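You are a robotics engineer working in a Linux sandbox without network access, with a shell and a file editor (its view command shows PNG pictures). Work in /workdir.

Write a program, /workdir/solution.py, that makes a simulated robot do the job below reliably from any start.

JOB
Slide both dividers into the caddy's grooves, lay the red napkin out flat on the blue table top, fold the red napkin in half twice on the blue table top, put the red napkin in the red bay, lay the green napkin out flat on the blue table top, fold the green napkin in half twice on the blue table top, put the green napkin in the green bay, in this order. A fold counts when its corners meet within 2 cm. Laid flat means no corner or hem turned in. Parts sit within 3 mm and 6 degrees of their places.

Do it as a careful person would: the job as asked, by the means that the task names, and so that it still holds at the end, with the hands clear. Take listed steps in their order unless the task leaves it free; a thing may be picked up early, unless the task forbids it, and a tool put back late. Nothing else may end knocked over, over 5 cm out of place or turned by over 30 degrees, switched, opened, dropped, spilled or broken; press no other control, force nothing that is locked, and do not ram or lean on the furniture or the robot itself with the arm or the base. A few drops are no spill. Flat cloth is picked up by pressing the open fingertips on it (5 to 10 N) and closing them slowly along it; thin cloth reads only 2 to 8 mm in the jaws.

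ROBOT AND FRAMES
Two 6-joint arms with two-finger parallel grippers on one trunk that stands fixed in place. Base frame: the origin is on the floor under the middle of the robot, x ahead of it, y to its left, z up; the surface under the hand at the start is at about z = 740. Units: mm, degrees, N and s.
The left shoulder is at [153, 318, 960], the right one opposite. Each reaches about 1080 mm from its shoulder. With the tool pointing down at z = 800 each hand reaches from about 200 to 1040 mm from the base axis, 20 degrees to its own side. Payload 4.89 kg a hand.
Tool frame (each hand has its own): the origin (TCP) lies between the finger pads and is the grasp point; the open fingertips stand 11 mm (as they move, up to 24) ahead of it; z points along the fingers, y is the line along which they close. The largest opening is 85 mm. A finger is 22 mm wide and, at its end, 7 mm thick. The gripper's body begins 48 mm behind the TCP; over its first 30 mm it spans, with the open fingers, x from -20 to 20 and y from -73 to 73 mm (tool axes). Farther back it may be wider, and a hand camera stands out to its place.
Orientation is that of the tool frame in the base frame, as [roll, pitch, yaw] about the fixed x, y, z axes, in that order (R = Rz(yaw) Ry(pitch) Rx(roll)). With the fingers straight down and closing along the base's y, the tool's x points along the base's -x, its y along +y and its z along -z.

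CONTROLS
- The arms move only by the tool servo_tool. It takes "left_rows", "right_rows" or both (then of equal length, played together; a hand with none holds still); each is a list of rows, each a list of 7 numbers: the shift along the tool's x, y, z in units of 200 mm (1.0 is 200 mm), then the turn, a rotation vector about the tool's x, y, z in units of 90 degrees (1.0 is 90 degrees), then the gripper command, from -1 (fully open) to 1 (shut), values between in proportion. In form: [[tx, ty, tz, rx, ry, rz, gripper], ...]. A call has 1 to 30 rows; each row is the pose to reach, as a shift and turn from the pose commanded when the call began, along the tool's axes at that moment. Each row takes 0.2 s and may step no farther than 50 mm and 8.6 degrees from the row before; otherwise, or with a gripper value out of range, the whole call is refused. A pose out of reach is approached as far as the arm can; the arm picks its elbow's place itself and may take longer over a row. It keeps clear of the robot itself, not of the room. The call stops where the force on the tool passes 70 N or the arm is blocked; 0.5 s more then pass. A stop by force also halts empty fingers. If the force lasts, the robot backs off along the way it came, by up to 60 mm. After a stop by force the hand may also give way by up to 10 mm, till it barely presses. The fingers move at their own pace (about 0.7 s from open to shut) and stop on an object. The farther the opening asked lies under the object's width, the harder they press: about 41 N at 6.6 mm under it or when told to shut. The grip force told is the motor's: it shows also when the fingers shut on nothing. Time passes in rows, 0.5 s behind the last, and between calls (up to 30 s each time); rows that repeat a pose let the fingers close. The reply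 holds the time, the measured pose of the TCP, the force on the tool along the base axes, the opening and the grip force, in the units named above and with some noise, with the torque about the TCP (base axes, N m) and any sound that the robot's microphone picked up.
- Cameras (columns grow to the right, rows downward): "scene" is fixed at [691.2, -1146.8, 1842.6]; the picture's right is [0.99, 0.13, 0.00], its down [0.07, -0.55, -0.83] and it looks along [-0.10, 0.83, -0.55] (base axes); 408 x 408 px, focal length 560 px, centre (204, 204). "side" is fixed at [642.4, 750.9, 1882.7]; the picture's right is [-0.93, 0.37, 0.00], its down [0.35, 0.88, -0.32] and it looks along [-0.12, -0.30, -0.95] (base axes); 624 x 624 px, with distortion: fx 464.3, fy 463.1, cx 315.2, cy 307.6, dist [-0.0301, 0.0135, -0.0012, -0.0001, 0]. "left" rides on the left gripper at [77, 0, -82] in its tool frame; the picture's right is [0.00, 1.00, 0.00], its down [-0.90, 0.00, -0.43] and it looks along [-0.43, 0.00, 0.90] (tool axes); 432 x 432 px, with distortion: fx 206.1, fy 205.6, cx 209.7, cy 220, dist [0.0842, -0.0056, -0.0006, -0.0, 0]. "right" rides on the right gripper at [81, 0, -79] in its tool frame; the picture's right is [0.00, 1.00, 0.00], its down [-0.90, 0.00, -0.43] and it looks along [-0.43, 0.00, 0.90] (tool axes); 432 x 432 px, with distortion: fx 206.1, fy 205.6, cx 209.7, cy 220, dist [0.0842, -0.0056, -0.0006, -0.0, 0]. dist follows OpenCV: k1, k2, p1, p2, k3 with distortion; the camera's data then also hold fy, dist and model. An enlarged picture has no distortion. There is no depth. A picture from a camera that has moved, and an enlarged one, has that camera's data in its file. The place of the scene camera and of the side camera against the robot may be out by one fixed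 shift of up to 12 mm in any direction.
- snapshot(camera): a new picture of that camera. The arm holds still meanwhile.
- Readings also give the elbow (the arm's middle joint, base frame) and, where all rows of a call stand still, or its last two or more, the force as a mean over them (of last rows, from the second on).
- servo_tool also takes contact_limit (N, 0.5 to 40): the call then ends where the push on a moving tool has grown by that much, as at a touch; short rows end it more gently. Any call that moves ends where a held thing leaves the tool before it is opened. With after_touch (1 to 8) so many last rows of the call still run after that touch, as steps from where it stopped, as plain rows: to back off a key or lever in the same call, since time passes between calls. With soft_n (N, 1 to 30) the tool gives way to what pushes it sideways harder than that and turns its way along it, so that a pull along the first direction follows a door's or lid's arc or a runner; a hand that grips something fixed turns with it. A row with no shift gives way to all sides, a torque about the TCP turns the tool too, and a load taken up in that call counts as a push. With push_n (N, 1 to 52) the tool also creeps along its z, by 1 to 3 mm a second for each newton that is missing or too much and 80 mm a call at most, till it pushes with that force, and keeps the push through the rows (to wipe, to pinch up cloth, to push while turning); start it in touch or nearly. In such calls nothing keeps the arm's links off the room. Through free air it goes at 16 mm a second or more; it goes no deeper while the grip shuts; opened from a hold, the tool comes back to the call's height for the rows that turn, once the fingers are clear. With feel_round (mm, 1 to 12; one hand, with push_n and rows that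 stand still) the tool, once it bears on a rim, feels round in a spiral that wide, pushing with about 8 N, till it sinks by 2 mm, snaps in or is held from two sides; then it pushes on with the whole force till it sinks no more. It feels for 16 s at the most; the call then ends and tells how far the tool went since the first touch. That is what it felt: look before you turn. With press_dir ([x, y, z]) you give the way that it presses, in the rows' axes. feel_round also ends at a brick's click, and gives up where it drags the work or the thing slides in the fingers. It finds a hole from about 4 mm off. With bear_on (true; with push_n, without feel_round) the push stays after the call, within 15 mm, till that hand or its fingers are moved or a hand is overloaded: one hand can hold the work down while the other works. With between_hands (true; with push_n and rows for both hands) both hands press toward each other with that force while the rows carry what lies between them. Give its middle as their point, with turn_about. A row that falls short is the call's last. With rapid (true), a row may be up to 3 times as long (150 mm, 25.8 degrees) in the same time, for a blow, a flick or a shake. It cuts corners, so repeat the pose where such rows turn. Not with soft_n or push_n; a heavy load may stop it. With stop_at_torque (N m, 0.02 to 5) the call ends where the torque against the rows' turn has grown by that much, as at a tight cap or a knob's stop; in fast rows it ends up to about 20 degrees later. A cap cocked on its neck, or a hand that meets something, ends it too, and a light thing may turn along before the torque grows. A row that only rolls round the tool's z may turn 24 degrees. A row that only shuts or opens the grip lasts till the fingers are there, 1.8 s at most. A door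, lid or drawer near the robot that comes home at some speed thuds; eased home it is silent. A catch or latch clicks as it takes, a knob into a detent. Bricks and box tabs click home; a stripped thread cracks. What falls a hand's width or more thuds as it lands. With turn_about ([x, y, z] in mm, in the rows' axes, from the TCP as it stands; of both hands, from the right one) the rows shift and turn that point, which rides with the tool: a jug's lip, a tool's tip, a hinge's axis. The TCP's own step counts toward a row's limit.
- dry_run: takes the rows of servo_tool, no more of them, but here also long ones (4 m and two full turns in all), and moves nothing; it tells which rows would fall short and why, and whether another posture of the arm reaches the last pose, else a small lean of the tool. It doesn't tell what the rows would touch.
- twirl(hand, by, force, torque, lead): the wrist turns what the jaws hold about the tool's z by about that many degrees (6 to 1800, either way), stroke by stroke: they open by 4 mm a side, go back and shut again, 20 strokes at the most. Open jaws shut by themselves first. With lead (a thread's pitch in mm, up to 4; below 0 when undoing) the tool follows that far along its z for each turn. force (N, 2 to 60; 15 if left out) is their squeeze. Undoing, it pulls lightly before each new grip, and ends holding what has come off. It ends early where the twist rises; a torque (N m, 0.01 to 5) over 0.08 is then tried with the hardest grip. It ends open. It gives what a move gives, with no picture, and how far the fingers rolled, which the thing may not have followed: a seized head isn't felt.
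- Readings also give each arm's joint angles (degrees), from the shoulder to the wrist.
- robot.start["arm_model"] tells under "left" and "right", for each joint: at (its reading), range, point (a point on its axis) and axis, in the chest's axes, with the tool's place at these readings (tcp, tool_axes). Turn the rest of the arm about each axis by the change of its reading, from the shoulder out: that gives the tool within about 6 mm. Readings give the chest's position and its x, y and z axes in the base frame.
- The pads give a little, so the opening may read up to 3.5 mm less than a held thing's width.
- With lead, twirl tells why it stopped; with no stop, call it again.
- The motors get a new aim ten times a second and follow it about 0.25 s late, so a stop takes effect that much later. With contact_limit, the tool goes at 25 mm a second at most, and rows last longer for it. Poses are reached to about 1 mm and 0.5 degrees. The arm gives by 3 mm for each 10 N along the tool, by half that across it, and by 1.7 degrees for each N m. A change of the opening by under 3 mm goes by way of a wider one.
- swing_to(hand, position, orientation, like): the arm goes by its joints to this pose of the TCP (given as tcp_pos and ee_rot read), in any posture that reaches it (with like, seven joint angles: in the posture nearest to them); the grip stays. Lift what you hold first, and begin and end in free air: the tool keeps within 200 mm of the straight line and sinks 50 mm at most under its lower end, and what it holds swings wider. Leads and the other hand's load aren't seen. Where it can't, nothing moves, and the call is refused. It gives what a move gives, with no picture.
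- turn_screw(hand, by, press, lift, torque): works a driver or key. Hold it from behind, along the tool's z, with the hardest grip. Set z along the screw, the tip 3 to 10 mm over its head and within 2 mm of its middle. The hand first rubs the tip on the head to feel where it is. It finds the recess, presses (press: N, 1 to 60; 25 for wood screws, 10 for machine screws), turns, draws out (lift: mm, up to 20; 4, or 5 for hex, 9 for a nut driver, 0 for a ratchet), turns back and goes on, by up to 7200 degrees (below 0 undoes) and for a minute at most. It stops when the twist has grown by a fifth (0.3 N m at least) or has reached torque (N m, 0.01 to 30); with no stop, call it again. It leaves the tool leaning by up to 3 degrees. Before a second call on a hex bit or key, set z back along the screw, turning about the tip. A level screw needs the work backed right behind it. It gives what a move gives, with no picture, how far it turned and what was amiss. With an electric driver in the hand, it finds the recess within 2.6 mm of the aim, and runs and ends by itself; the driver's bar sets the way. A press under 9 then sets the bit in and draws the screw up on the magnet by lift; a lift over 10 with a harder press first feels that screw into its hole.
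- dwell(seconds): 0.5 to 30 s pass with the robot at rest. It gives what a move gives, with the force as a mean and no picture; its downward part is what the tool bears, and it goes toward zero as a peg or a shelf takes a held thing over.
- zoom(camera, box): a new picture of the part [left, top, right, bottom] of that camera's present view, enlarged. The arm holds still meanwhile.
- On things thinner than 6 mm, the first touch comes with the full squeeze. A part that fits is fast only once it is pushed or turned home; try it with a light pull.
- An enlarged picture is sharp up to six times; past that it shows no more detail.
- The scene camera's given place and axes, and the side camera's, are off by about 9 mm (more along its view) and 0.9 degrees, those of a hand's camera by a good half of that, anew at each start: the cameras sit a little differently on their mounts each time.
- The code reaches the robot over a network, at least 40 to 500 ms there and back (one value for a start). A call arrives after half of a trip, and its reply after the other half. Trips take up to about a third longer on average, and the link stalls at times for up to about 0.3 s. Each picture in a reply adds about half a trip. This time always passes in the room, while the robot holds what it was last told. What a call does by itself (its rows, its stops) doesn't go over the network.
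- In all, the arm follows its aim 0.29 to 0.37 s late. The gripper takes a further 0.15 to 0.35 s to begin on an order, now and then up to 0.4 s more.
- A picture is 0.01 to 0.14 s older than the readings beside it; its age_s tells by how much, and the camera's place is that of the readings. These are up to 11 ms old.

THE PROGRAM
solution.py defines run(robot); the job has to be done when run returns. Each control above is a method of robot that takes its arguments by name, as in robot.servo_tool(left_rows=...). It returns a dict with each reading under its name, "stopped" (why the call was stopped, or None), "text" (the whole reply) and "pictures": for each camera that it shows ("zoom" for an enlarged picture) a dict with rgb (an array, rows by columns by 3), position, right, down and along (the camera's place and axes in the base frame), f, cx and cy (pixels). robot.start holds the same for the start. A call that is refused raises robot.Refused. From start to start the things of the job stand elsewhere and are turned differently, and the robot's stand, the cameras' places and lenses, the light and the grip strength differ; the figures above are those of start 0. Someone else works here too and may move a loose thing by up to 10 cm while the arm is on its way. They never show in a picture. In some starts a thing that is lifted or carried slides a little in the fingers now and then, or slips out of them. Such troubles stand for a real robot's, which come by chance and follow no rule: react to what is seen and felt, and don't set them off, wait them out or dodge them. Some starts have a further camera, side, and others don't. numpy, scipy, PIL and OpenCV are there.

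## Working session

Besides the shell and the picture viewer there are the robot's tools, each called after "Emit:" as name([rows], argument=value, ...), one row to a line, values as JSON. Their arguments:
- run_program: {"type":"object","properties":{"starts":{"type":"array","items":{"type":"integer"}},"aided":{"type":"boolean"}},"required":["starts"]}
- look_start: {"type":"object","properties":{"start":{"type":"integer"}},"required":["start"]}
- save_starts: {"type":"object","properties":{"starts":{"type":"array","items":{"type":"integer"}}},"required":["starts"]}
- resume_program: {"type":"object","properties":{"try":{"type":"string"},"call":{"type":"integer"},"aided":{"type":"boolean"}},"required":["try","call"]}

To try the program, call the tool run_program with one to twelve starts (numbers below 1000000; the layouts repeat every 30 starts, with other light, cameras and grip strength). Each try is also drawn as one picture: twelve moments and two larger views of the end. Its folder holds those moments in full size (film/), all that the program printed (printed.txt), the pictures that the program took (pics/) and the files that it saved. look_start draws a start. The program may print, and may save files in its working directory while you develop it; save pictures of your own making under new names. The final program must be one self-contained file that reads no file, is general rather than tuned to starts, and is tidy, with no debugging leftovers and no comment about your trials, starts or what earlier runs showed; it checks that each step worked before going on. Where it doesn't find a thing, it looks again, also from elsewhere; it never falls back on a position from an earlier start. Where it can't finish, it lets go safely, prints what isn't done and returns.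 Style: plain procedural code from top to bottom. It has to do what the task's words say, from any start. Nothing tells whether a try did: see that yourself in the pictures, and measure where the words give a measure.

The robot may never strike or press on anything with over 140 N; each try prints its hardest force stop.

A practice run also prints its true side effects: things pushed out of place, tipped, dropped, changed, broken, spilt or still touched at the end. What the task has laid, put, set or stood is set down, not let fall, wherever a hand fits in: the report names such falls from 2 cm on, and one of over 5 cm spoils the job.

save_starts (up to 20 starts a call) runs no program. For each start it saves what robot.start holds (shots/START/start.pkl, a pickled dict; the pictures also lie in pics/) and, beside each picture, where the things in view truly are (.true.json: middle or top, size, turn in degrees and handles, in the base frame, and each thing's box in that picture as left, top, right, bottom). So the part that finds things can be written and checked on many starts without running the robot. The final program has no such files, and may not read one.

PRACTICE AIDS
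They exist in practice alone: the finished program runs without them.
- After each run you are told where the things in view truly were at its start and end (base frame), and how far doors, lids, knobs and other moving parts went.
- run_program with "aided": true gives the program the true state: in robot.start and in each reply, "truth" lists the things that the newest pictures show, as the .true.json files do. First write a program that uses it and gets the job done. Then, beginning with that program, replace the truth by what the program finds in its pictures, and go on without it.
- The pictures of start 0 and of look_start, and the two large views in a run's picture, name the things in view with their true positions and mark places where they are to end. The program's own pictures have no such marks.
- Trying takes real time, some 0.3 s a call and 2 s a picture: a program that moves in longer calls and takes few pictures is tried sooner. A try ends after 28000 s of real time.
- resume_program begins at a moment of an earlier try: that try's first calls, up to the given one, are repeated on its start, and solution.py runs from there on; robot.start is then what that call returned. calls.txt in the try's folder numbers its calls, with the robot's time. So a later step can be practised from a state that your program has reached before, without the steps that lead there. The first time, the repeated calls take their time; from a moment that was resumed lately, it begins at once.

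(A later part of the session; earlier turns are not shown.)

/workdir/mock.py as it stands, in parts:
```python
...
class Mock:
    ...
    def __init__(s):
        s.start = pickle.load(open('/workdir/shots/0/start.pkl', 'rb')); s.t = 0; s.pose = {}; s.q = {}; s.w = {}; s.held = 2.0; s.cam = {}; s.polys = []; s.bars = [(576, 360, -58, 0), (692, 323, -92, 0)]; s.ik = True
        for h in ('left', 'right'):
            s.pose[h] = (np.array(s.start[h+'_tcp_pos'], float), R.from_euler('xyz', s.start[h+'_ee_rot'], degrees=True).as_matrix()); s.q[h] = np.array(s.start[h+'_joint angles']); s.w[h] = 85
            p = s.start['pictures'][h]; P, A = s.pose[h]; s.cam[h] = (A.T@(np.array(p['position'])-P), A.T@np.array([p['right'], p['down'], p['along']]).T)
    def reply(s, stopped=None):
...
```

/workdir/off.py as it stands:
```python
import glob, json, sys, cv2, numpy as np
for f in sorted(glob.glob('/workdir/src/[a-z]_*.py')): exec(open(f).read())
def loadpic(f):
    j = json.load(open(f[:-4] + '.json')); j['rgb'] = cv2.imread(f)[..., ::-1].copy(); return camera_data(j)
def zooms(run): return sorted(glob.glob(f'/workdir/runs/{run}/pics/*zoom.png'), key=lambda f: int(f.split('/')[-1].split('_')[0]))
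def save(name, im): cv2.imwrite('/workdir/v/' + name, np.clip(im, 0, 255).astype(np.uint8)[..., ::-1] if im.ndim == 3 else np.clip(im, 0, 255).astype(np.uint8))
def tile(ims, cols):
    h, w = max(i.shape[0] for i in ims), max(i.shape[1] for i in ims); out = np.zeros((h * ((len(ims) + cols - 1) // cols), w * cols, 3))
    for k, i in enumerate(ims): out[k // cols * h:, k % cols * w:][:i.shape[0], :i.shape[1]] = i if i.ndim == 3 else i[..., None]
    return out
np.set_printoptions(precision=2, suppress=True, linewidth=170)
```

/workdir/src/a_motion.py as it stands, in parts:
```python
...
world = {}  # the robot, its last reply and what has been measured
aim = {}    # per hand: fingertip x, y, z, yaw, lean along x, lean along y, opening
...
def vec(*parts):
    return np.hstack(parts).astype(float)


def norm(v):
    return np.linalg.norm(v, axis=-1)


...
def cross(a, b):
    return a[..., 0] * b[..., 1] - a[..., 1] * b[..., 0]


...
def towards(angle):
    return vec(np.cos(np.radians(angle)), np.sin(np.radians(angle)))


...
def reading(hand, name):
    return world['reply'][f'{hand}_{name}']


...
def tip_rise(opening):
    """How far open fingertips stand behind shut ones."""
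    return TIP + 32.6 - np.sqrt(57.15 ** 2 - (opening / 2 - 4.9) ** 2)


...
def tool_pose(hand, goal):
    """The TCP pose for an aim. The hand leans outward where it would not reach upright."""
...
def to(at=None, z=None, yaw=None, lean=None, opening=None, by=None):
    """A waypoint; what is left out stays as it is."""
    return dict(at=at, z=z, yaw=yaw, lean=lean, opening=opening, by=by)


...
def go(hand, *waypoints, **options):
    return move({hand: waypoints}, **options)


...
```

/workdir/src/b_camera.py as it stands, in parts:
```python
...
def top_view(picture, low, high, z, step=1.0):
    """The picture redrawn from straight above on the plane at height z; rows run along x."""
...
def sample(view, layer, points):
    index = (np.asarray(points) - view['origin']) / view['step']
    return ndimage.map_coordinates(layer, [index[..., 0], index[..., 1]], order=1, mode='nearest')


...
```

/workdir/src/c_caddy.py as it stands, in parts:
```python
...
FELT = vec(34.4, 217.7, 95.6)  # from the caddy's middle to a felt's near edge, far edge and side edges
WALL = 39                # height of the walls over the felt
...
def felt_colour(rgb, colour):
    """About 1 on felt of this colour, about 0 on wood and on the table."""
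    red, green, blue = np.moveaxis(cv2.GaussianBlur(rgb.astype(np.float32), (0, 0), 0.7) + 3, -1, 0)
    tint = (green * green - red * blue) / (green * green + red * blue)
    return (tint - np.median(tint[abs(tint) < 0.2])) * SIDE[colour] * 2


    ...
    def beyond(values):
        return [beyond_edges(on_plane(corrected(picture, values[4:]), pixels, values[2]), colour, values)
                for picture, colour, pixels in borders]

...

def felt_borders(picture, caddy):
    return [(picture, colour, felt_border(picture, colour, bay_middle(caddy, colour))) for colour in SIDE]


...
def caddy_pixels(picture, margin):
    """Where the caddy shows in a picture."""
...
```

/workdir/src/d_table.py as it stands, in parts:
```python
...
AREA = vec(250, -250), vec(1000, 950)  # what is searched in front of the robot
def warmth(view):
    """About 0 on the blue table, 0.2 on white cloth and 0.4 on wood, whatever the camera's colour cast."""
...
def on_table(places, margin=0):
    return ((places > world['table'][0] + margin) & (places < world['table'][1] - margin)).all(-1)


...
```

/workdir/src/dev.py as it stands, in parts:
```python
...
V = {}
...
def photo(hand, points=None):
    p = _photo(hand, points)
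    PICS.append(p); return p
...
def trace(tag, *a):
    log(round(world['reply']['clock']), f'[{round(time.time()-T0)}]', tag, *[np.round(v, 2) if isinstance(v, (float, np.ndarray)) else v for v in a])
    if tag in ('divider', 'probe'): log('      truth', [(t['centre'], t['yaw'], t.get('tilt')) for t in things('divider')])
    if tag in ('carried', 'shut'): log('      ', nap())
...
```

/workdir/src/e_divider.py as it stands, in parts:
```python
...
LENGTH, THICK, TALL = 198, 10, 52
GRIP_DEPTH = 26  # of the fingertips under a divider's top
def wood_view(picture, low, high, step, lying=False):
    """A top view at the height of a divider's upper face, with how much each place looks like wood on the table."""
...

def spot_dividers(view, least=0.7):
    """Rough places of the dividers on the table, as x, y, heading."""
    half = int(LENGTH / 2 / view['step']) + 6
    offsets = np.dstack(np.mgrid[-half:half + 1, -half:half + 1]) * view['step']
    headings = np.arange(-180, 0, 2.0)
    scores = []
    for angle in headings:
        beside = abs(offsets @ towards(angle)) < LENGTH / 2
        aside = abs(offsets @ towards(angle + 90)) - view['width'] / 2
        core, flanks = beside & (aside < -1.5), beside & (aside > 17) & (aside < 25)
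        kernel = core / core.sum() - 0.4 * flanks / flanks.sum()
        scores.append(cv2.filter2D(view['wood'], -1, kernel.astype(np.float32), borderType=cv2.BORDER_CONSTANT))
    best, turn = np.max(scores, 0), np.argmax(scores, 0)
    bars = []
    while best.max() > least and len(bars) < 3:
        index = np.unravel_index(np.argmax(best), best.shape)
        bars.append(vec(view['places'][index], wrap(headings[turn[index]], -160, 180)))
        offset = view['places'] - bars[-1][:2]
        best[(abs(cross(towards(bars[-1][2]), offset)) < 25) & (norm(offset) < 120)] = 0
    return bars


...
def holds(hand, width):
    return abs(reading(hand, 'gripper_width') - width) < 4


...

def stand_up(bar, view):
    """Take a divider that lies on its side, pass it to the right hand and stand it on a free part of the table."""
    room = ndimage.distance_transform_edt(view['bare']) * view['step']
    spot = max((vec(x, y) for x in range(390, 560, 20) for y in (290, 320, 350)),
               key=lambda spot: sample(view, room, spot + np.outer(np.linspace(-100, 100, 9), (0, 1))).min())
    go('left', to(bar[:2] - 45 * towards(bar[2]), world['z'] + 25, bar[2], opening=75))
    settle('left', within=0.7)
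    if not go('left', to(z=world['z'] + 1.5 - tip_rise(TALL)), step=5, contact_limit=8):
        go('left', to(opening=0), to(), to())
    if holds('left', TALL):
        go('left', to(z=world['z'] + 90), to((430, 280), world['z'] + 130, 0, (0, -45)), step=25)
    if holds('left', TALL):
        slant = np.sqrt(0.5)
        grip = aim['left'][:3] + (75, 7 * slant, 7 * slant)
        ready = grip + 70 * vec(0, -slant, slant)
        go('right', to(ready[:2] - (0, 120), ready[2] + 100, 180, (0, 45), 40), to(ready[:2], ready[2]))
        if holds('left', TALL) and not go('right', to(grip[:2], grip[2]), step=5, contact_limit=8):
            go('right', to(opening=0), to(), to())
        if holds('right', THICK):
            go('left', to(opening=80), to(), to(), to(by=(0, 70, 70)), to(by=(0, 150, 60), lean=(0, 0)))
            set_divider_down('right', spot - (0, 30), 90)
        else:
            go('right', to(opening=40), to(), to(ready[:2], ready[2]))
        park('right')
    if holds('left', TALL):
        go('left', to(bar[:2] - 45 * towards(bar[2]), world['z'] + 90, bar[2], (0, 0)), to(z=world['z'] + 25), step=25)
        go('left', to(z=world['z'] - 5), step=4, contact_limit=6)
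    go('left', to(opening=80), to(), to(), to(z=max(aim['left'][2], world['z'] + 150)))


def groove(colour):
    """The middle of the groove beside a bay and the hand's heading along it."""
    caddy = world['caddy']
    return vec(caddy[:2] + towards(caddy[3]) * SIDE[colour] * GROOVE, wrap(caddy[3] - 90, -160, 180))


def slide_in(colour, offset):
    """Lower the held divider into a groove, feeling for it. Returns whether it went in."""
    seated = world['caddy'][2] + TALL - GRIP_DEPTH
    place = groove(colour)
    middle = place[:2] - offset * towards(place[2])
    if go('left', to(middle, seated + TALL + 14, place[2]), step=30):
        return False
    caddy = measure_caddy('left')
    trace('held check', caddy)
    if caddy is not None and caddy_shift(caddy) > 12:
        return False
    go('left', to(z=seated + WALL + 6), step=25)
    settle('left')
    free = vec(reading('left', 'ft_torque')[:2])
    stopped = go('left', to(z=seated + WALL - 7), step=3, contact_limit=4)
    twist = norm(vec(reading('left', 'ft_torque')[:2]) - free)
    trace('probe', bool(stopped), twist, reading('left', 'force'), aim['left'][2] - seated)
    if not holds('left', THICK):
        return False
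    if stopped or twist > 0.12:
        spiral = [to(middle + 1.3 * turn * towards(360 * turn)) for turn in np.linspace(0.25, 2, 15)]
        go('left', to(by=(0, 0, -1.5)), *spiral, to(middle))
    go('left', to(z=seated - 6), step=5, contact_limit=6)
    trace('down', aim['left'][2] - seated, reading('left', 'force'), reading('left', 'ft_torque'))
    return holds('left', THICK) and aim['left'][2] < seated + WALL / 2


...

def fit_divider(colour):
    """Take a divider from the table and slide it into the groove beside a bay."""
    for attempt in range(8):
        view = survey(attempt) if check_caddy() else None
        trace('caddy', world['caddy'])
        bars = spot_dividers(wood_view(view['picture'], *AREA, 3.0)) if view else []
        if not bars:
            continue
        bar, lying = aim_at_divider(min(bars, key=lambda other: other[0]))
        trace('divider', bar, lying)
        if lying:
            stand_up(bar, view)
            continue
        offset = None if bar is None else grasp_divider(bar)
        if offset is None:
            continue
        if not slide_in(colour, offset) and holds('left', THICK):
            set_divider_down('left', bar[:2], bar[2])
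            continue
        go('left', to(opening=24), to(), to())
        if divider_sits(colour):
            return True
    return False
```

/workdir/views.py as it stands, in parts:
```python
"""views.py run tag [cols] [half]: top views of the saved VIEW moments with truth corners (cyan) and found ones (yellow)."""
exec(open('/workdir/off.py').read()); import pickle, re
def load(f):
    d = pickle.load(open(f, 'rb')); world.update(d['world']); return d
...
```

View /workdir/v/a.png

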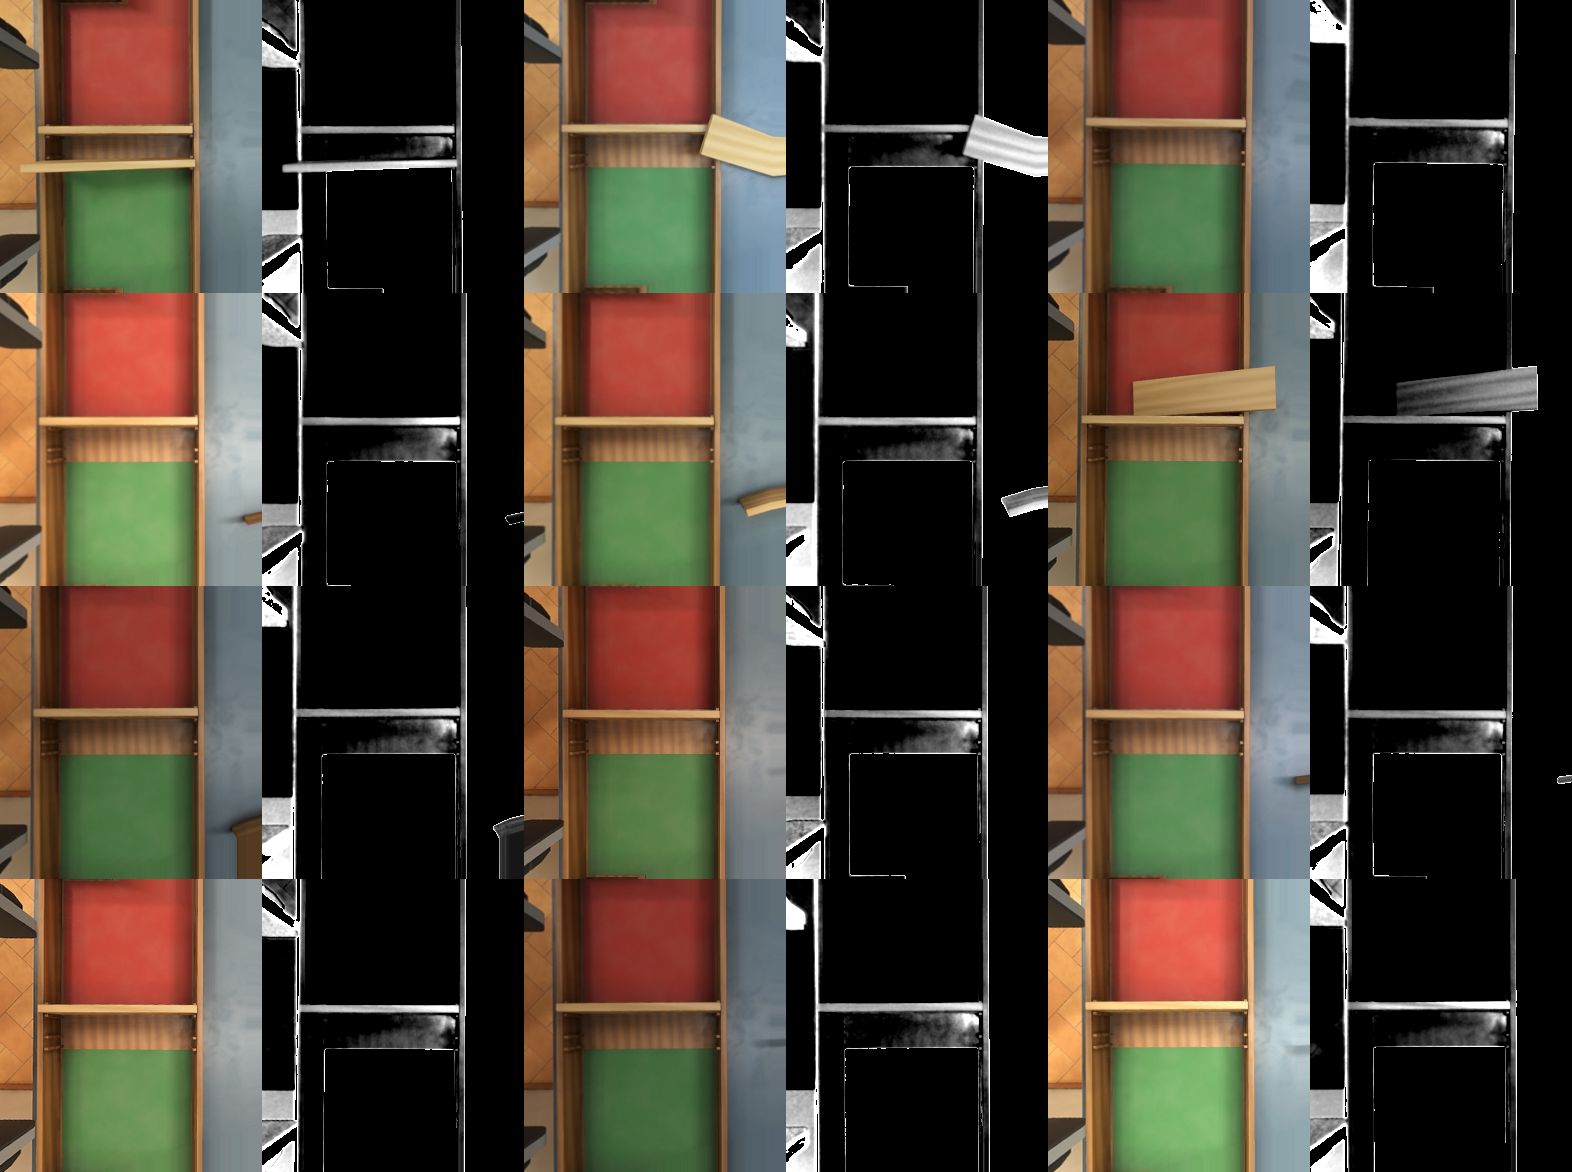

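```bash
cd /workdir; cp -r src src_045; python3 - <<'E'
p='src/e_divider.py'; s=open(p).read()
s=s.replace('''def spot_dividers(view, least=0.7):''','''def pale_view(picture, centre, lying):
    """A top view at the height of the caddy's walls, with how much each place looks like a divider, which is paler."""
    view = top_view(picture, centre - 280, centre + 280, world['caddy'][2] + WALL, 2.0)
    red, green, _ = np.moveaxis(cv2.GaussianBlur(view['rgb'], (0, 0), 0.5) + 3, -1, 0)
    wooden = view['seen'] & (warmth(view) > 0.15) & (abs(felt_colour(view['rgb'], 'red')) < 0.25)
    caddy = cv2.remap(caddy_pixels(picture, 0), view['pixels'], None, cv2.INTER_NEAREST) > 0
    own = np.percentile((green / red)[wooden & caddy], 40) if (wooden & caddy).any() else 1
    wood = np.clip((green / red / own - 1.03) / 0.05, 0, 1) * wooden * on_table(view['places'], -10)
    return dict(view, wood=wood.astype(np.float32), width=TALL if lying else THICK)


def spot_dividers(view, least=0.7):''')
open(p,'w').write(s)
E
cat > /tmp/s.py <<'E'
exec(open('/workdir/off.py').read())
world.update(z=740., caddy=vec(589,45,746,0), table=np.array([[329,-92],[887,852.]]))
for n in range(12):
    fs=[f for f in zooms(f'034_start{n}')]
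    sel=[f for f in fs for p in [loadpic(f)] if abs(p['position'][0]-589)<25 and abs(p['position'][1]-122)<40 and 1030<p['position'][2]<1060]
    nxt=fs[fs.index(sel[-1])+1]
    for f in (sel[-1],nxt):
        p=loadpic(f)
        print(n, p['position'].round(), [[b.round().tolist() for b in spot_dividers(pale_view(p,world['caddy'][:2]+(0,50),l),t)] for l,t in ((True,0.6),(False,0.55))])
E
python3 /tmp/s.py
```

```text
0 [ 590.  122. 1041.] [[[713.0, -79.0, 2.0]], [[557.0, 145.0, 0.0], [617.0, 15.0, -88.0], [567.0, 41.0, -90.0]]]
0 [ 412.  240. 1326.] [[[725.0, -77.0, 0.0]], [[863.0, 117.0, -90.0], [863.0, 237.0, -90.0], [573.0, 45.0, -90.0]]]
1 [ 589.  122. 1043.] [[[589.0, 113.0, -92.0]], [[569.0, -63.0, 0.0], [565.0, 41.0, -90.0], [591.0, 143.0, 0.0]]]
1 [ 414.  242. 1327.] [[[601.0, 211.0, -100.0], [723.0, -77.0, 0.0]], [[863.0, 113.0, -90.0], [863.0, 233.0, -90.0], [367.0, 51.0, -90.0]]]
2 [ 588.  123. 1038.] [[[719.0, -83.0, -2.0]], [[565.0, 151.0, 0.0], [555.0, -63.0, 0.0], [557.0, 41.0, -90.0]]]
2 [ 442.  349. 1323.] [[[731.0, -79.0, 2.0]], [[353.0, 35.0, -90.0], [859.0, 23.0, -92.0], [861.0, 143.0, -92.0]]]
3 [ 589.  121. 1042.] [[], [[573.0, -61.0, 0.0], [589.0, 153.0, 0.0], [565.0, 43.0, -90.0]]]
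3 [ 443.  348. 1328.] [[[737.0, -77.0, 0.0]], [[863.0, 195.0, -90.0], [359.0, 49.0, -90.0], [705.0, 153.0, 0.0]]]
4 [ 588.  120. 1043.] [[[585.0, 47.0, -90.0], [459.0, -83.0, -2.0]], [[573.0, -71.0, 0.0], [565.0, 143.0, 0.0], [563.0, 37.0, -90.0]]]
4 [ 444.  349. 1324.] [[[745.0, -79.0, 0.0]], [[371.0, 49.0, -90.0], [659.0, 277.0, -70.0], [827.0, 47.0, -90.0]]]
5 [ 588.  122. 1043.] [[[531.0, 89.0, -82.0]], [[567.0, -69.0, 0.0], [715.0, -77.0, -6.0], [553.0, 149.0, 0.0]]]
5 [ 412.  238. 1327.] [[[537.0, 103.0, -92.0], [769.0, -77.0, 2.0]], [[723.0, -81.0, 0.0], [821.0, 51.0, -90.0], [363.0, 55.0, -90.0]]]
6 [ 589.  120. 1043.] [[[583.0, 57.0, -90.0]], [[571.0, -69.0, 0.0], [581.0, 153.0, 0.0], [563.0, 35.0, -90.0]]]
6 [ 444.  349. 1328.] [[[741.0, -83.0, 2.0], [691.0, 283.0, -72.0]], [[359.0, 39.0, -90.0], [687.0, 285.0, -64.0], [819.0, 41.0, -90.0]]]
7 [ 591.  123. 1042.] [[[585.0, 53.0, -90.0]], [[589.0, 147.0, 0.0], [563.0, 39.0, -90.0], [589.0, -63.0, 0.0]]]
7 [ 441.  351. 1328.] [[[741.0, -81.0, 0.0]], [[865.0, 209.0, -90.0], [709.0, 147.0, 0.0], [465.0, 149.0, 0.0]]]
8 [ 590.  122. 1042.] [[], [[571.0, -63.0, 0.0], [579.0, 149.0, 0.0], [563.0, 39.0, -90.0]]]
8 [ 443.  349. 1326.] [[[739.0, -83.0, 2.0]], [[361.0, 45.0, -90.0], [709.0, 147.0, 0.0], [739.0, -81.0, 0.0]]]
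9 [ 590.  120. 1044.] [[[587.0, 55.0, -90.0], [461.0, -77.0, 2.0]], [[591.0, 151.0, 0.0], [567.0, 45.0, -90.0], [541.0, -61.0, -2.0]]]
9 [ 444.  349. 1326.] [[[739.0, -77.0, 0.0]], [[361.0, 53.0, -90.0], [709.0, 153.0, 0.0], [431.0, -59.0, 0.0]]]
10 [ 587.  120. 1044.] [[[585.0, 55.0, -92.0]], [[569.0, -71.0, 0.0], [571.0, 151.0, 0.0], [565.0, 33.0, -90.0]]]
10 [ 442.  348. 1328.] [[[745.0, -81.0, 2.0]], [[823.0, 43.0, -90.0], [361.0, 41.0, -90.0], [571.0, 33.0, -90.0]]]
11 [ 589.  123. 1042.] [[[583.0, 59.0, -90.0]], [[571.0, 155.0, 0.0], [617.0, -63.0, 0.0], [563.0, 39.0, -90.0]]]
11 [ 442.  351. 1326.] [[[741.0, -83.0, 2.0]], [[359.0, 37.0, -90.0], [707.0, 147.0, 0.0], [741.0, -81.0, 0.0]]]
```

```bash
cd /workdir; python3 - <<'E'
p='src/e_divider.py'; s=open(p).read()
a=s.index('def pale_view'); b=s.index('def spot_dividers')
s=s[:a]+s[b:]
s=s.replace('''def fit_divider(colour):''','''def caddy_view(picture=None):
    """A top view of the caddy and its surroundings at the height of its walls, and where it shows wood."""
    caddy = world['caddy']
    if picture is None:
        go('left', to(z=max(aim['left'][2], caddy[2] + 150)), to(caddy[:2] + (0, 90), caddy[2] + 240, -90, (0, 0), 85))
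        picture = photo('left')
    view = top_view(picture, caddy[:2] - (300, 190), caddy[:2] + 300, caddy[2] + WALL, 2.0)
    view['wooden'] = view['seen'] & (warmth(view) > 0.15) & (abs(felt_colour(view['rgb'], 'red')) < 0.25)
    return view


def stray_divider(home, picture=None):
    """A divider that rests in or on the caddy but is not home. Returns its place and whether it lies."""
    view, empty = caddy_view(picture), world['empty caddy']
    new = view['wooden'] & (~empty['wooden'] | (view['rgb'][..., 1] > 1.12 * empty['rgb'][..., 1]))
    for colour in home:
        offset = view['places'] - groove(colour)[:2]
        new &= (abs(cross(towards(groove(colour)[2]), offset)) > 10) | (norm(offset) > 105)
    wood = ndimage.binary_opening(new, np.ones((3, 3))).astype(np.float32)
    view['wood'] = wood; V['last'] = wood
    for lying in (True, False):
        for bar in spot_dividers(dict(view, wood=wood, width=TALL if lying else THICK), 0.6):
            line = bar[:2] + np.outer(np.linspace(-0.5, 0.5, 21), LENGTH * towards(bar[2]))
            if beyond_caddy(line).min() < 15:
                return bar, lying
    return None, False


def free_spot(view):
    """Where a divider can be stood on the table, across the robot's front."""
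    room = ndimage.distance_transform_edt(view['bare']) * view['step']
    return max((vec(x, y) for x in range(410, 580, 20) for y in (300, 325, 350)),
               key=lambda place: sample(view, room, place + np.outer(np.linspace(-100, 100, 9), (0, 1))).min())


def clear_stray(bar, lying, place):
    """Feel for a stray divider's top, lift it off the caddy and set it down at a place on the table."""
    width, depth, floor = (TALL, 11, world['z'] + 1.5) if lying else (THICK, GRIP_DEPTH, world['z'] + 8)
    for shift in (0, -65, 65):
        point = bar[:2] + shift * towards(bar[2])
        go('left', to(z=max(aim['left'][2], world['z'] + 130)), to(point, world['z'] + 115, bar[2], (0, 0), 0))
        go('left', to(z=floor), step=4, contact_limit=3)
        top = aim['left'][2]
        go('left', to(z=world['z'] + 115), to(opening=width + 22), to(), to(z=top + 15))
        go('left', to(z=max(top - depth, floor) - tip_rise(width)), step=4, contact_limit=6)
        go('left', to(opening=0), to(), to())
        trace('stray', bar, lying, top, aim['left'][2], reading('left', 'gripper_width'))
        if holds('left', width) and not go('left', to(z=world['z'] + 115), step=6, contact_limit=12):
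            go('left', to(place + (0, shift), yaw=-90), to(z=world['z'] + 75), step=30)
            if holds('left', width):
                go('left', to(z=world['z'] - tip_rise(width)), step=4, contact_limit=10)
            go('left', to(opening=width + 22), to(), to(), to(z=world['z'] + 150))
            return
        go('left', to(opening=width + 22), to(), to(), to(z=world['z'] + 130))


def fit_divider(colour, home):''')
s=s.replace('''        bars = spot_dividers(wood_view(view['picture'], *AREA, 3.0)) if view else []
''','''        bar, lying = stray_divider(home) if view and attempt else (None, False)
        if bar is not None:
            clear_stray(bar, lying, free_spot(view))
            continue
        bars = spot_dividers(wood_view(view['picture'], *AREA, 3.0)) if view else []
''')
s=s.replace('''def stand_up(bar, view):
    """Take a divider that lies on its side, pass it to the right hand and stand it on a free part of the table."""
    room = ndimage.distance_transform_edt(view['bare']) * view['step']
    spot = max((vec(x, y) for x in range(390, 560, 20) for y in (290, 320, 350)),
               key=lambda spot: sample(view, room, spot + np.outer(np.linspace(-100, 100, 9), (0, 1))).min())
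''','''def stand_up(bar, place):
    """Take a divider that lies on its side, pass it to the right hand and stand it at a place on the table."""
''').replace("spot - (0, 30), 90)","place - (0, 30), 90)").replace("stand_up(bar, view)","stand_up(bar, free_spot(view))")
s=s.replace("aim['left'][2] < seated + WALL / 2","aim['left'][2] < seated + 11").replace("for attempt in range(8):","for attempt in range(12):")
open(p,'w').write(s)
p='src/c_caddy.py'; s=open(p).read()
s=s.replace('''def felt_borders(''','''def beyond_caddy(points):
    """How far points lie outside the caddy."""
    along, points = towards(world['caddy'][3]), points - world['caddy'][:2]
    return np.maximum(abs(points @ along) - FELT[1], abs(cross(along, points)) - FELT[2]) - 13


def felt_borders(''')
open(p,'w').write(s)
E
cat > /tmp/s.py <<'E'
exec(open('/workdir/off.py').read()); V={}
world.update(z=740., caddy=vec(589,45,746,0), table=np.array([[329,-92],[887,852.]]))
ims=[]
for n in range(12):
    fs=[f for f in zooms(f'034_start{n}')]
    sel=[f for f in fs for p in [loadpic(f)] if abs(p['position'][0]-589)<25 and abs(p['position'][1]-122)<40 and 1030<p['position'][2]<1060]
    world['empty caddy']=caddy_view(loadpic(sel[0]))
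    print(n, stray_divider(['red'], loadpic(sel[-1])), stray_divider([], loadpic(sel[-1]))); ims.append(V['last']*255)
save('a.png',tile(ims,6))
E
python3 /tmp/s.py
```

```text
0 (array([613.,  33., -90.]), False) (array([567.,  33., -90.]), False)
1 (None, False) (array([565.,  37., -90.]), False)
2 (None, False) (array([557.,  37., -90.]), False)
3 (None, False) (None, False)
4 (None, False) (array([563.,  27., -90.]), False)
5 (array([529.,  97., -86.]), True) (array([531.,  89., -86.]), True)
6 (None, False) (array([561.,  31., -90.]), False)
7 (None, False) (array([565.,  37., -90.]), False)
8 (array([449., -59.,   0.]), False) (array([565.,  45., -90.]), False)
9 (None, False) (array([567.,  39., -90.]), False)
10 (None, False) (array([563.,  37., -90.]), False)
11 (None, False) (array([563.,  35., -90.]), False)
```

```bash
cd /workdir; python3 - <<'E'
p='src/e_divider.py'; s=open(p).read()
s=s.replace("new = view['wooden'] & (~empty","new = view['wooden'] & empty['seen'] & (~empty")
s=s.replace("    view['wood'] = wood; V['last'] = wood\n","")
s=s.replace('''            line = bar[:2] + np.outer(np.linspace(-0.5, 0.5, 21), LENGTH * towards(bar[2]))
            if beyond_caddy(line).min() < 15:''','''            beyond = beyond_caddy(bar[:2] + np.outer(np.linspace(-0.4, 0.4, 21), LENGTH * towards(bar[2])))
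            if beyond.min() < 35 and (lying or abs(beyond + 4).max() > 12):''')
open(p,'w').write(s)
E
grep -h STOP runs/034_start*/log.txt | cut -c1-330 | awk '{$1="";print}' | sort -k2 | cut -c1-300 | head -40; grep -B3 -A3 "STOP" runs/034_start4/log.txt | cut -c1-250 | head -30
```

```text
 63.4 out of reach | left hand out of reach, approached as far as the arm can: row 10 (row 10: the arm would meet the robot's body; short by 12.0 mm and 3.0 degrees)
 61.1 out of reach | left hand out of reach, approached as far as the arm can: row 10 (row 10: the arm would meet the robot's body; short by 13.0 mm and 4.0 degrees)
 209.3 out of reach | left hand out of reach, approached as far as the arm can: row 13 (row 13: joint 6 at its end (1 is at the shoulder); short by 13.0 mm and 1.0 degrees)
 279.0 out of reach | left hand out of reach, approached as far as the arm can: row 3 (row 3: joint 6 at its end (1 is at the shoulder); short by 26.0 mm and 1.0 degrees) | stops so far: 1, the hardest at 70 N
 63.2 out of reach | left hand out of reach, approached as far as the arm can: row 4 (row 4: the arm would meet the robot's body; short by 31.0 mm and 0.0 degrees)
 277.5 out of reach | left hand out of reach, approached as far as the arm can: row 7 (row 7: joint 6 at its end (1 is at the shoulder); short by 11.0 mm and 0.0 degrees) | stops so far: 1, the hardest at 70 N
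 254.2 out of reach | right hand out of reach, approached as far as the arm can: row 3 (row 3: joint 3 at its end (1 is at the shoulder); short by 10.0 mm and 0.0 degrees)
 236.1 out of reach | right hand out of reach, approached as far as the arm can: row 3 (row 3: joint 3 at its end (1 is at the shoulder); short by 11.0 mm and 0.0 degrees)
 309.3 out of reach | right hand out of reach, approached as far as the arm can: row 3 (row 3: joint 3 at its end (1 is at the shoulder); short by 11.0 mm and 0.0 degrees)
 72.1 stopped in row 1 (left hand): the held thing left the tool; the commanded pose is now the measured one |
 72.9 stopped in row 1 (left hand): the held thing left the tool; the commanded pose is now the measured one |
 137.3 stopped in row 10 (left hand): the held thing left the tool; the commanded pose is now the measured one |
 313.1 stopped in row 12 (left hand): the force on the tool passed its limit at 70 N (the readings are from after the stop); the commanded pose is now the measured one | stops so far: 1, the hardest at 70 N
 339.8 stopped in row 16 (left hand): the force on the tool passed its limit at 70 N (the readings are from after the stop); the commanded pose is now the measured one | stops so far: 1, the hardest at 70 N
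 295.4 stopped in row 2 (left hand): the force on the tool passed its limit at 70 N (the readings are from after the stop); the commanded pose is now the measured one | stops so far: 1, the hardest at 70 N
 181.5 stopped in row 20 (left hand): the held thing left the tool; the commanded pose is now the measured one |
 109.8 stopped in row 3 (left hand): the held thing left the tool; the commanded pose is now the measured one |
 176.2 stopped in row 7 (left hand): the held thing left the tool; the commanded pose is now the measured one |
 292.2 stopped in row 7 (left hand): the held thing left the tool; the commanded pose is now the measured one |
 273.1 stopped in row 8 (left hand): the force on the tool passed its limit at 70 N (the readings are from after the stop); the commanded pose is now the measured one | stops so far: 1, the hardest at 70 N
       ([[383, 241, 1059], [383, 469, 1052], [357, 493, 820], [348, 238, 831]], 0.19, 1080.0)
227 [341] carried {'left': ([680.0, 460.0, 746.0], 2.1), 'right': ([680.0, 240.0, 746.0], 2.0)}
       ([[680, 240, 744], [685, 466, 741], [415, 500, 741], [436, 232, 760]], 0.91, 767.0)
   STOP 236.1 out of reach | right hand out of reach, approached as far as the arm can: row 3 (row 3: joint 3 at its end (1 is at the shoulder); short by 11.0 mm and 0.0 degrees)
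240 [360] VIEW 04_flat 1.01 [([416.0, 502.0], -42, 0.85, 2), ([720.0, 499.0], -136, 0.82, 1)]
       ([[692, 233, 741], [719, 496, 745], [416, 500, 741], [439, 233, 760]], 0.95, 760.0)
240 [360] fold 1 at [568.7 489.7] [565.3 215.7]
--
       ([[546, 206, 741], [526, 502, 746], [543, 499, 745], [518, 229, 741]], 0.5, 754.0)
276 [418] fold 2 at [397.  344.8] [549.8 350.7]
290 [438] down {'left': (7.9, 2.1), 'right': (8.7, 1.8)}
   STOP 292.2 stopped in row 7 (left hand): the held thing left the tool; the commanded pose is now the measured one | 
292 [445] shut {'left': (8.1, 46.4, 2.7), 'right': (2.2, 43.7, 0.1)}
       ([[546, 226, 741], [526, 487, 746], [542, 485, 745], [519, 247, 741]], 0.44, 769.0)
   STOP 295.4 stopped in row 2 (left hand): the force on the tool passed its limit at 70 N (the readings are from after the stop); the commanded pose is now the measured one | stops so far: 1, the hardest at 70 N
295 [455] again {'left': (2.8, 20.6), 'right': (12.9, 20.4)}
299 [465] carried {'left': ([410.0, 345.0, 890.0], 2.8), 'right': ([537.0, 350.0, 890.0], 12.4)}
       ([[520, 344, 777], [534, 367, 770], [546, 373, 773], [502, 361, 770]], 0.07, 921.0)
```

```bash
cd /workdir; cat kin.py | head -50; sed -n 110,118p runs/034_start4/calls.txt | cut -c1-300; cat /tmp/t.py; cat mock.py
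```

```text
import numpy as np, pickle
from scipy.spatial.transform import Rotation as Rot
from scipy.optimize import least_squares
M=pickle.load(open('/workdir/shots/0/start.pkl','rb'))['arm_model']
def fk(h,q):
    m=M[h]; R=np.eye(3); t=np.zeros(3); pts=[]
    for i in range(7):
        p=np.array(m['point'][i]); pts.append(R@p+t+[0,0,960])
        Q=Rot.from_rotvec(np.array(m['axis'][i])*np.radians(q[i]-m['at'][i])).as_matrix()
        t=t+R@(p-Q@p); R=R@Q
    return R@m['tcp']+t+[0,0,960], R@np.array(m['tool_axes']).T, np.array(pts)
def ik(h,p,R,q0=None):
    m=M[h]; idx=[0,1,3,4,5,6]; q=np.array(m['at'] if q0 is None else q0,float)
    lo,hi=np.array(m['range'])[idx].T; lo[-1]=-400; hi[-1]=400
    def f(x):
        q[idx]=x; a,B,_=fk(h,q); return np.r_[a-p,Rot.from_matrix(B.T@R).as_rotvec()*300]
    s=least_squares(f,q[idx].copy(),bounds=(lo,hi)); q[idx]=s.x
    return q.copy(),np.linalg.norm(s.fun),fk(h,q)[2]
110 227.4 s servo_tool
111 228.8 s servo_tool
112 232.8 s servo_tool
113 234.7 s servo_tool
114 236.1 s servo_tool
115 238.4 s servo_tool
116 238.6 s zoom
117 240.0 s dwell
118 244.2 s servo_tool
exec(open('/workdir/mock.py').read())
print(find_bearings(), world['caddy'], world['table'], robot.t)
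robot.held=10; robot.bars=[(576,360,-58,0),(692,323,-92,0)]
print(check_caddy()); view=survey(); bars=spot_dividers(wood_view(view['picture'],*AREA,3.)); print(bars); bar,l=aim_at_divider(bars[0]); print(bar,l); off=grasp_divider(bar); print(slide_in('red',off), divider_sits('red'))
robot.bars=[(576,360,-58,1),(692,323,-92,0)]; view=survey(); bars=spot_dividers(wood_view(view['picture'],*AREA,3.)); print(bars); bar,l=aim_at_divider(min(bars,key=lambda b:b[0])); print(bar,l)
_h=holds; holds=lambda h,w: aim[h][6]<1; stand_up(bar,view); holds=_h; print('stood',robot.t)
robot.bars=[]; robot.held=2
for colour,poly in (('red',(490,680,-11,130,170)),('green',(740,660,8,130,170))):
    V['colour']=colour; robot.polys=[poly+(colour,)]
    view=find_napkin(colour); cs=find_corners(view); print(cs[:2]); c=min(cs,key=lambda c:c['tip'].sum())
    _look=look
    def look(hand,colour,centre,size,yaw=0):
        robot.polys=[(555,275,0,120,120,colour)] if hand=='right' else [(540,345,45,110,110,colour)]
        return _look(hand,colour,centre,size,yaw)
    _f=find_corners; find_corners=lambda v: sorted(_f(v),key=lambda c: min(norm(c['tip']-(495,215)),norm(c['tip']-(618,345))))
    print(spread_out(colour,c), robot.t); look=_look; find_corners=_f
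    robot.polys=[(562,347,3,300,300,colour)]; view=look('left',colour,(560,350),420); show('flat',view); print(view['area'],fit_box(view,0),fold_once(view), robot.t)
    robot.polys=[(478,347,-2,150,300,colour)]; view=look('left',colour,(490,345),380); print(view['area'],fit_box(view,90),fold_again(view), robot.t)
    robot.polys=[(476,290,1,150,150,colour)]; view=look('left',colour,(480,290),260); print(view['area'],stow(colour,view), robot.t)
    show('bay', look('left', colour, bay_middle(world['caddy'], colour)[:2], 260)); put_down()
topple
"""Kinematic mock: runs solution.py's motion code with a drawn planar scene; reports row limits and reach."""
import sys, os, pickle, numpy as np, cv2
from scipy.spatial.transform import Rotation as R
sys.path.insert(0, '/workdir'); import kin
class Mock:
    class Refused(Exception): pass
    def __init__(s):
        s.start = pickle.load(open('/workdir/shots/0/start.pkl', 'rb')); s.t = 0; s.pose = {}; s.q = {}; s.w = {}; s.held = 2.0; s.cam = {}; s.polys = []; s.bars = [(576, 360, -58, 0), (692, 323, -92, 0)]; s.ik = True
        for h in ('left', 'right'):
            s.pose[h] = (np.array(s.start[h+'_tcp_pos'], float), R.from_euler('xyz', s.start[h+'_ee_rot'], degrees=True).as_matrix()); s.q[h] = np.array(s.start[h+'_joint angles']); s.w[h] = 85
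            p = s.start['pictures'][h]; P, A = s.pose[h]; s.cam[h] = (A.T@(np.array(p['position'])-P), A.T@np.array([p['right'], p['down'], p['along']]).T)
    def reply(s, stopped=None):
        r = dict(clock=s.t, text='', stopped=stopped, pictures={})
        for h, (P, A) in s.pose.items():
            r.update({h+'_tcp_pos': P.tolist(), h+'_ee_rot': R.from_matrix(A).as_euler('xyz', degrees=True).tolist(), h+'_force': [0, 0, 7], h+'_ft_torque': [0, 0, 0], h+'_gripper_width': max(s.w[h], s.held), h+'_grip_force': 41, h+'_joint angles': s.q[h].tolist()})
        return r
    def dwell(s, seconds): s.t += seconds; return s.reply()
    def servo_tool(s, left_rows=None, right_rows=None, **o):
        for h, rows in (('left', left_rows), ('right', right_rows)):
            if not rows: continue
            assert len(rows) <= 30
            P0, A0 = s.pose[h]; bad = None
            for i, r in enumerate(rows):
                P = P0+A0@np.array(r[:3])*200; A = A0@R.from_rotvec(np.array(r[3:6])*90, degrees=True).as_matrix()
                assert np.linalg.norm(P-s.pose[h][0]) <= 50 and R.from_matrix(A.T@s.pose[h][1]).magnitude() <= np.radians(8.6), (h, i)
                s.pose[h] = P, A; s.w[h] = (1-r[6])*42.5
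                if s.ik and (i % 3 == 0 or i == len(rows)-1):
                    s.q[h], e, pts = kin.ik(h, P, A, s.q[h])
                    if e > 3 or abs(s.q[h][6]) > 168: bad = (h, round(s.t), P.round(), s.q[h].round(), round(e, 1))
            if bad: print('REACH', *bad)
        if left_rows and right_rows: assert len(left_rows) == len(right_rows)
        s.t += 0.2*len(left_rows or right_rows)+0.8
        return s.reply()
    def zoom(s, camera, box):
        P, A = s.pose[camera]; C, B = P+A@s.cam[camera][0], A@s.cam[camera][1]; k = 432/(box[2]-box[0]); f = 206*k; cx, cy = (210-box[0])*k, (220-box[1])*k
        u, v = np.meshgrid(np.arange(432)+.5, np.arange(432)+.5); d = np.dstack([(u-cx)/f, (v-cy)/f, np.ones_like(u)])@B.T
        def at(z): return C[:2]+d[..., :2]*(z-C[2])/d[..., 2:]
        im = np.full((432, 432, 3), (190, 130, 80), np.uint8); p = at(740)
        im[((p > (329, -92)) & (p < (887, 852))).all(-1)] = (110, 140, 165)
        p = at(746)-(589, 45); im[(abs(p) < (230, 108)).all(-1)] = (170, 120, 70)
        m = (abs(p[..., 0]) > 34.4) & (abs(p) < (217.7, 95.6)).all(-1); im[m & (p[..., 0] < 0)] = (190, 60, 55); im[m & (p[..., 0] > 0)] = (70, 130, 70)
        for x, y, a, lying in s.bars:
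            p = (at(750 if lying else 792)-(x, y))@R.from_euler('z', a, degrees=True).as_matrix()[:2, :2]; im[(abs(p) < (99, 26 if lying else 5)).all(-1)] = (215, 170, 115)
        for x, y, a, sx, sy, col in s.polys:
            p = (at(741)-(x, y))@R.from_euler('z', a, degrees=True).as_matrix()[:2, :2]+(sx/2, sy/2); m = ((p > 0) & (p < (sx, sy))).all(-1); n = ((p//11.54) % 2).sum(-1).astype(int)
            im[m] = np.array({'red': [(235, 220, 205), (220, 175, 160), (190, 80, 70)], 'green': [(235, 225, 205), (180, 195, 165), (85, 135, 80)]}[col])[n[m]]
        s.t += 0.5
        return dict(pictures=dict(zoom=dict(rgb=cv2.GaussianBlur(im, (0, 0), .6), position=C, right=B[:, 0], down=B[:, 1], along=B[:, 2], f=f, cx=cx, cy=cy)))
os.chdir('/tmp'); exec(open('/workdir/solution.py').read())
robot = Mock(); begin(robot)
```

```bash
cd /workdir; cat > /tmp/k.py <<'E'
exec(open('/workdir/off.py').read()); sys.path.insert(0,'/workdir'); import kin
print(kin.M['right']['range'], kin.M['right']['at'])
for g in [(680,240,746,45),(697,223,740,45),(697,223,812,45),(697,223,850,45),(660,200,1010,0),(700,200,800,0),(740,230,745,45),(740,230,810,45)]:
    goal=vec(g,0,0,48); P,A=tool_pose('right',goal); q,e,pts=kin.ik('right',P,A); print(g, q.round(), round(e,1), 'lean', round(np.degrees(np.arccos(-A[2,2])),1), 'sh-wrist', norm(pts[4]-pts[1]).round())
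print(pts.round())
for g in [(380,460,1060,-45),(400,453,1060,-45),(400,453,1030,-45),(410,240,1130,-45),(420,700,1140,-45),(420,520,1140,-45),(400,520,1140,-45),(450,520,1140,-45)]:
    goal=vec(g,0,0,0); P,A=tool_pose('left',goal); q,e,pts=kin.ik('left',P,A); print(g, q.round(), round(e,1))
print(kin.M['left']['range'])
E
python3 /tmp/k.py; grep -h -B4 "joint 6" runs/034_start*/log.txt | cut -c1-200 | grep -v "(\[\["
```

```text
[[-170.0, 170.0], [-95.0, 112.0], [0.0, 0.0], [2.0, 164.0], [-66.0, 273.0], [-170.0, 170.0], [-175.0, 175.0]] [36.9, 19.64, 0.0, 88.9, 108.57, 90.0, 36.92]
(680, 240, 746, 45) [38. 74.  0. 25. 99. 90. -7.] 0.0 lean 0.0 sh-wrist 808.0
(697, 223, 740, 45) [ 37.  74.   0.  26. 100.  90.  -8.] 0.0 lean 0.0 sh-wrist 807.0
(697, 223, 812, 45) [37. 72.  0. 21. 92. 90. -8.] 0.0 lean 0.0 sh-wrist 815.0
(697, 223, 850, 45) [37. 72.  0. 15. 87. 90. -8.] 0.0 lean 0.0 sh-wrist 821.0
(660, 200, 1010, 0) [37. 64.  0.  6. 70. 90. 37.] 0.0 lean 0.0 sh-wrist 826.0
(700, 200, 800, 0) [35. 68.  0. 31. 98. 90. 35.] 0.0 lean 0.0 sh-wrist 799.0
(740, 230, 745, 45) [ 35.  86.   0.   2.  91.  90. -10.] 1.2 lean 3.0 sh-wrist 827.0
(740, 230, 810, 45) [ 35.  81.   0.   2.  88.  89. -10.] 1.3 lean 4.2 sh-wrist 827.0
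[[  60. -420.  960.]
 [ -20. -307.  960.]
 [ -20. -307.  960.]
 [ 399. -171. 1023.]
 [ 717.   54. 1068.]
 [ 643.  158. 1068.]
 [ 730.  220.  975.]]
(380, 460, 1060, -45) [-32. -28.   0. 119.  91.  90. -77.] 0.0
(400, 453, 1060, -45) [-29. -25.   0. 118.  93.  90. -74.] 0.0
(400, 453, 1030, -45) [-29. -24.   0. 122.  98.  90. -74.] 0.0
(410, 240, 1130, -45) [  7. -17.   0. 102.  86.  90. -38.] 0.0
(420, 700, 1140, -45) [ -55.   -7.    0.   94.   86.   90. -100.] 0.0
(420, 520, 1140, -45) [-37. -19.   0. 103.  83.  90. -82.] 0.0
(400, 520, 1140, -45) [-39. -22.   0. 104.  82.  90. -84.] 0.0
(450, 520, 1140, -45) [-34. -15.   0. 100.  85.  90. -79.] 0.0
[[-170.0, 170.0], [-95.0, 112.0], [0.0, 0.0], [2.0, 164.0], [-66.0, 273.0], [-170.0, 170.0], [-175.0, 175.0]]
   STOP 273.1 stopped in row 8 (left hand): the force on the tool passed its limit at 70 N (the readings are from after the stop); the commanded pose is now the measured one | stops so far: 1, the har
273 [368] shut {'left': (1.9, 1.6, 39.6)}
275 [373] again {'left': (1.6, 39.6)}
   STOP 277.5 out of reach | left hand out of reach, approached as far as the arm can: row 7 (row 7: joint 6 at its end (1 is at the shoulder); short by 11.0 mm and 0.0 degrees) | stops so far: 1, the
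278 [379] carried {'left': ([416.0, 307.0, 965.0], 1.6)}
278 [379] put down left
   STOP 279.0 out of reach | left hand out of reach, approached as far as the arm can: row 3 (row 3: joint 6 at its end (1 is at the shoulder); short by 26.0 mm and 1.0 degrees) | stops so far: 1, the
--
202 [222] down {'left': (4.8, 3.4)}
206 [231] shut {'left': (7.5, 1.9, 32.7)}
   STOP 209.3 out of reach | left hand out of reach, approached as far as the arm can: row 13 (row 13: joint 6 at its end (1 is at the shoulder); short by 13.0 mm and 1.0 degrees)
```

```bash
cd /workdir; python3 - <<'E'
import pickle,glob,numpy as np
for n in (0,1,2,3,4,5,9,10):
    s=pickle.load(open(f'shots/{n}/start.pkl','rb')); m=s['arm_model']['right']
    p=np.array(m['point']); print(n,[ (k,s[k]) for k in s if 'chest pos' in k], np.round(p[0]), np.linalg.norm(np.diff(p,axis=0),axis=1).round(), m['range'][3], np.round(np.linalg.norm(np.array(m['tcp'])-p[-1])))
E
grep -h -B3 "joint 3" runs/034_start*/log.txt | cut -c1-200 | grep -v "(\[\["
```

```text
0 [('chest position', [-0.0, 0.1, 960.1])] [  60. -420.    0.] [138.   0. 445. 392. 127. 141.] [2.0, 164.0] 142.0
1 [('chest position', [0.0, 0.1, 960.0])] [  60. -420.    0.] [138.   0. 445. 392. 127. 141.] [2.0, 164.0] 142.0
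2 [('chest position', [-0.0, -0.0, 960.0])] [  60. -420.    0.] [138.   0. 445. 392. 127. 141.] [2.0, 164.0] 142.0
3 [('chest position', [0.0, 0.0, 960.2])] [  60. -420.    0.] [138.   0. 445. 392. 127. 141.] [2.0, 164.0] 142.0
4 [('chest position', [0.0, 0.1, 959.9])] [  60. -420.    0.] [138.   0. 445. 392. 127. 141.] [2.0, 164.0] 142.0
5 [('chest position', [0.0, -0.0, 959.8])] [  60. -420.    0.] [138.   0. 445. 392. 127. 141.] [2.0, 164.0] 142.0
9 [('chest position', [-0.1, 0.0, 959.9])] [  60. -420.    0.] [138.   0. 445. 392. 127. 141.] [2.0, 164.0] 142.0
10 [('chest position', [0.1, -0.0, 960.1])] [  60. -420.    0.] [138.   0. 445. 392. 127. 141.] [2.0, 164.0] 142.0
301 [430] carried {'left': ([680.0, 468.0, 746.0], 2.2), 'right': ([680.0, 232.0, 746.0], 2.2)}
   STOP 309.3 out of reach | right hand out of reach, approached as far as the arm can: row 3 (row 3: joint 3 at its end (1 is at the shoulder); short by 11.0 mm and 0.0 degrees)
--
227 [341] carried {'left': ([680.0, 460.0, 746.0], 2.1), 'right': ([680.0, 240.0, 746.0], 2.0)}
   STOP 236.1 out of reach | right hand out of reach, approached as far as the arm can: row 3 (row 3: joint 3 at its end (1 is at the shoulder); short by 11.0 mm and 0.0 degrees)
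--
246 [400] carried {'left': ([680.0, 460.0, 746.0], 2.2), 'right': ([680.0, 240.0, 746.0], 1.9)}
   STOP 254.2 out of reach | right hand out of reach, approached as far as the arm can: row 3 (row 3: joint 3 at its end (1 is at the shoulder); short by 10.0 mm and 0.0 degrees)
```

```bash
cd /workdir; cat > /tmp/k.py <<'E'
exec(open('/workdir/off.py').read()); import pickle
for n in (2,3,4,8,9,10):
    d=pickle.load(open(f'runs/034_start{n}/04_flat.pkl','rb')); print(n,d['aim']['right'])
E
python3 /tmp/k.py; grep -l "joint 3" runs/034_start*/log.txt; grep -n "def smooth_out" -A8 runs/034_start4/solution.py; grep -n "def lay_by_corners" -A16 runs/034_start4/solution.py | tail -8
```

```text
2 [ 440. -350. 1060.    0.    0.    0.   48.]
3 [696.47 216.11 914.7   45.2    0.63   0.5   48.  ]
4 [695.69 222.14 915.41  44.8    0.92   1.06  48.  ]
8 [ 440. -350. 1060.    0.    0.    0.   48.]
9 [695.92 223.16 912.51  45.31   0.77   1.35  48.  ]
10 [ 440. -350. 1060.    0.    0.    0.   48.]
runs/034_start3/log.txt
runs/034_start4/log.txt
runs/034_start9/log.txt
812:def smooth_out(slides, opening=48):
813-    """Undo a pinch: open the fingers on the table, with the inner one still, so that the cloth is spread again."""
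814-    spots = {hand: spot(aim[hand][:2], aim[hand][3], slide) for hand, slide in slides.items()}
815-    move({hand: finger_path(place, [0], 1.5) for hand, place in spots.items()}, step=3)
816-    move({hand: finger_path(place, np.repeat(np.arange(6, opening + 1, 6), 2), 2) for hand, place in spots.items()})
817-    go_all(slides, to(by=(0, 0, 12)), to(by=(0, 0, 60)), step=15)
818-
819-
820-def put_down():
861-    smooth_out({'left': towards(45), 'right': towards(-45)})
862-    park('right')
863-    return True
864-
865-
866-def spread_out(colour, corner):
867-    """Starting from one free corner, get hold of the opposite one, then of one beside that, and lay the napkin out."""
868-    z = world['z']
```

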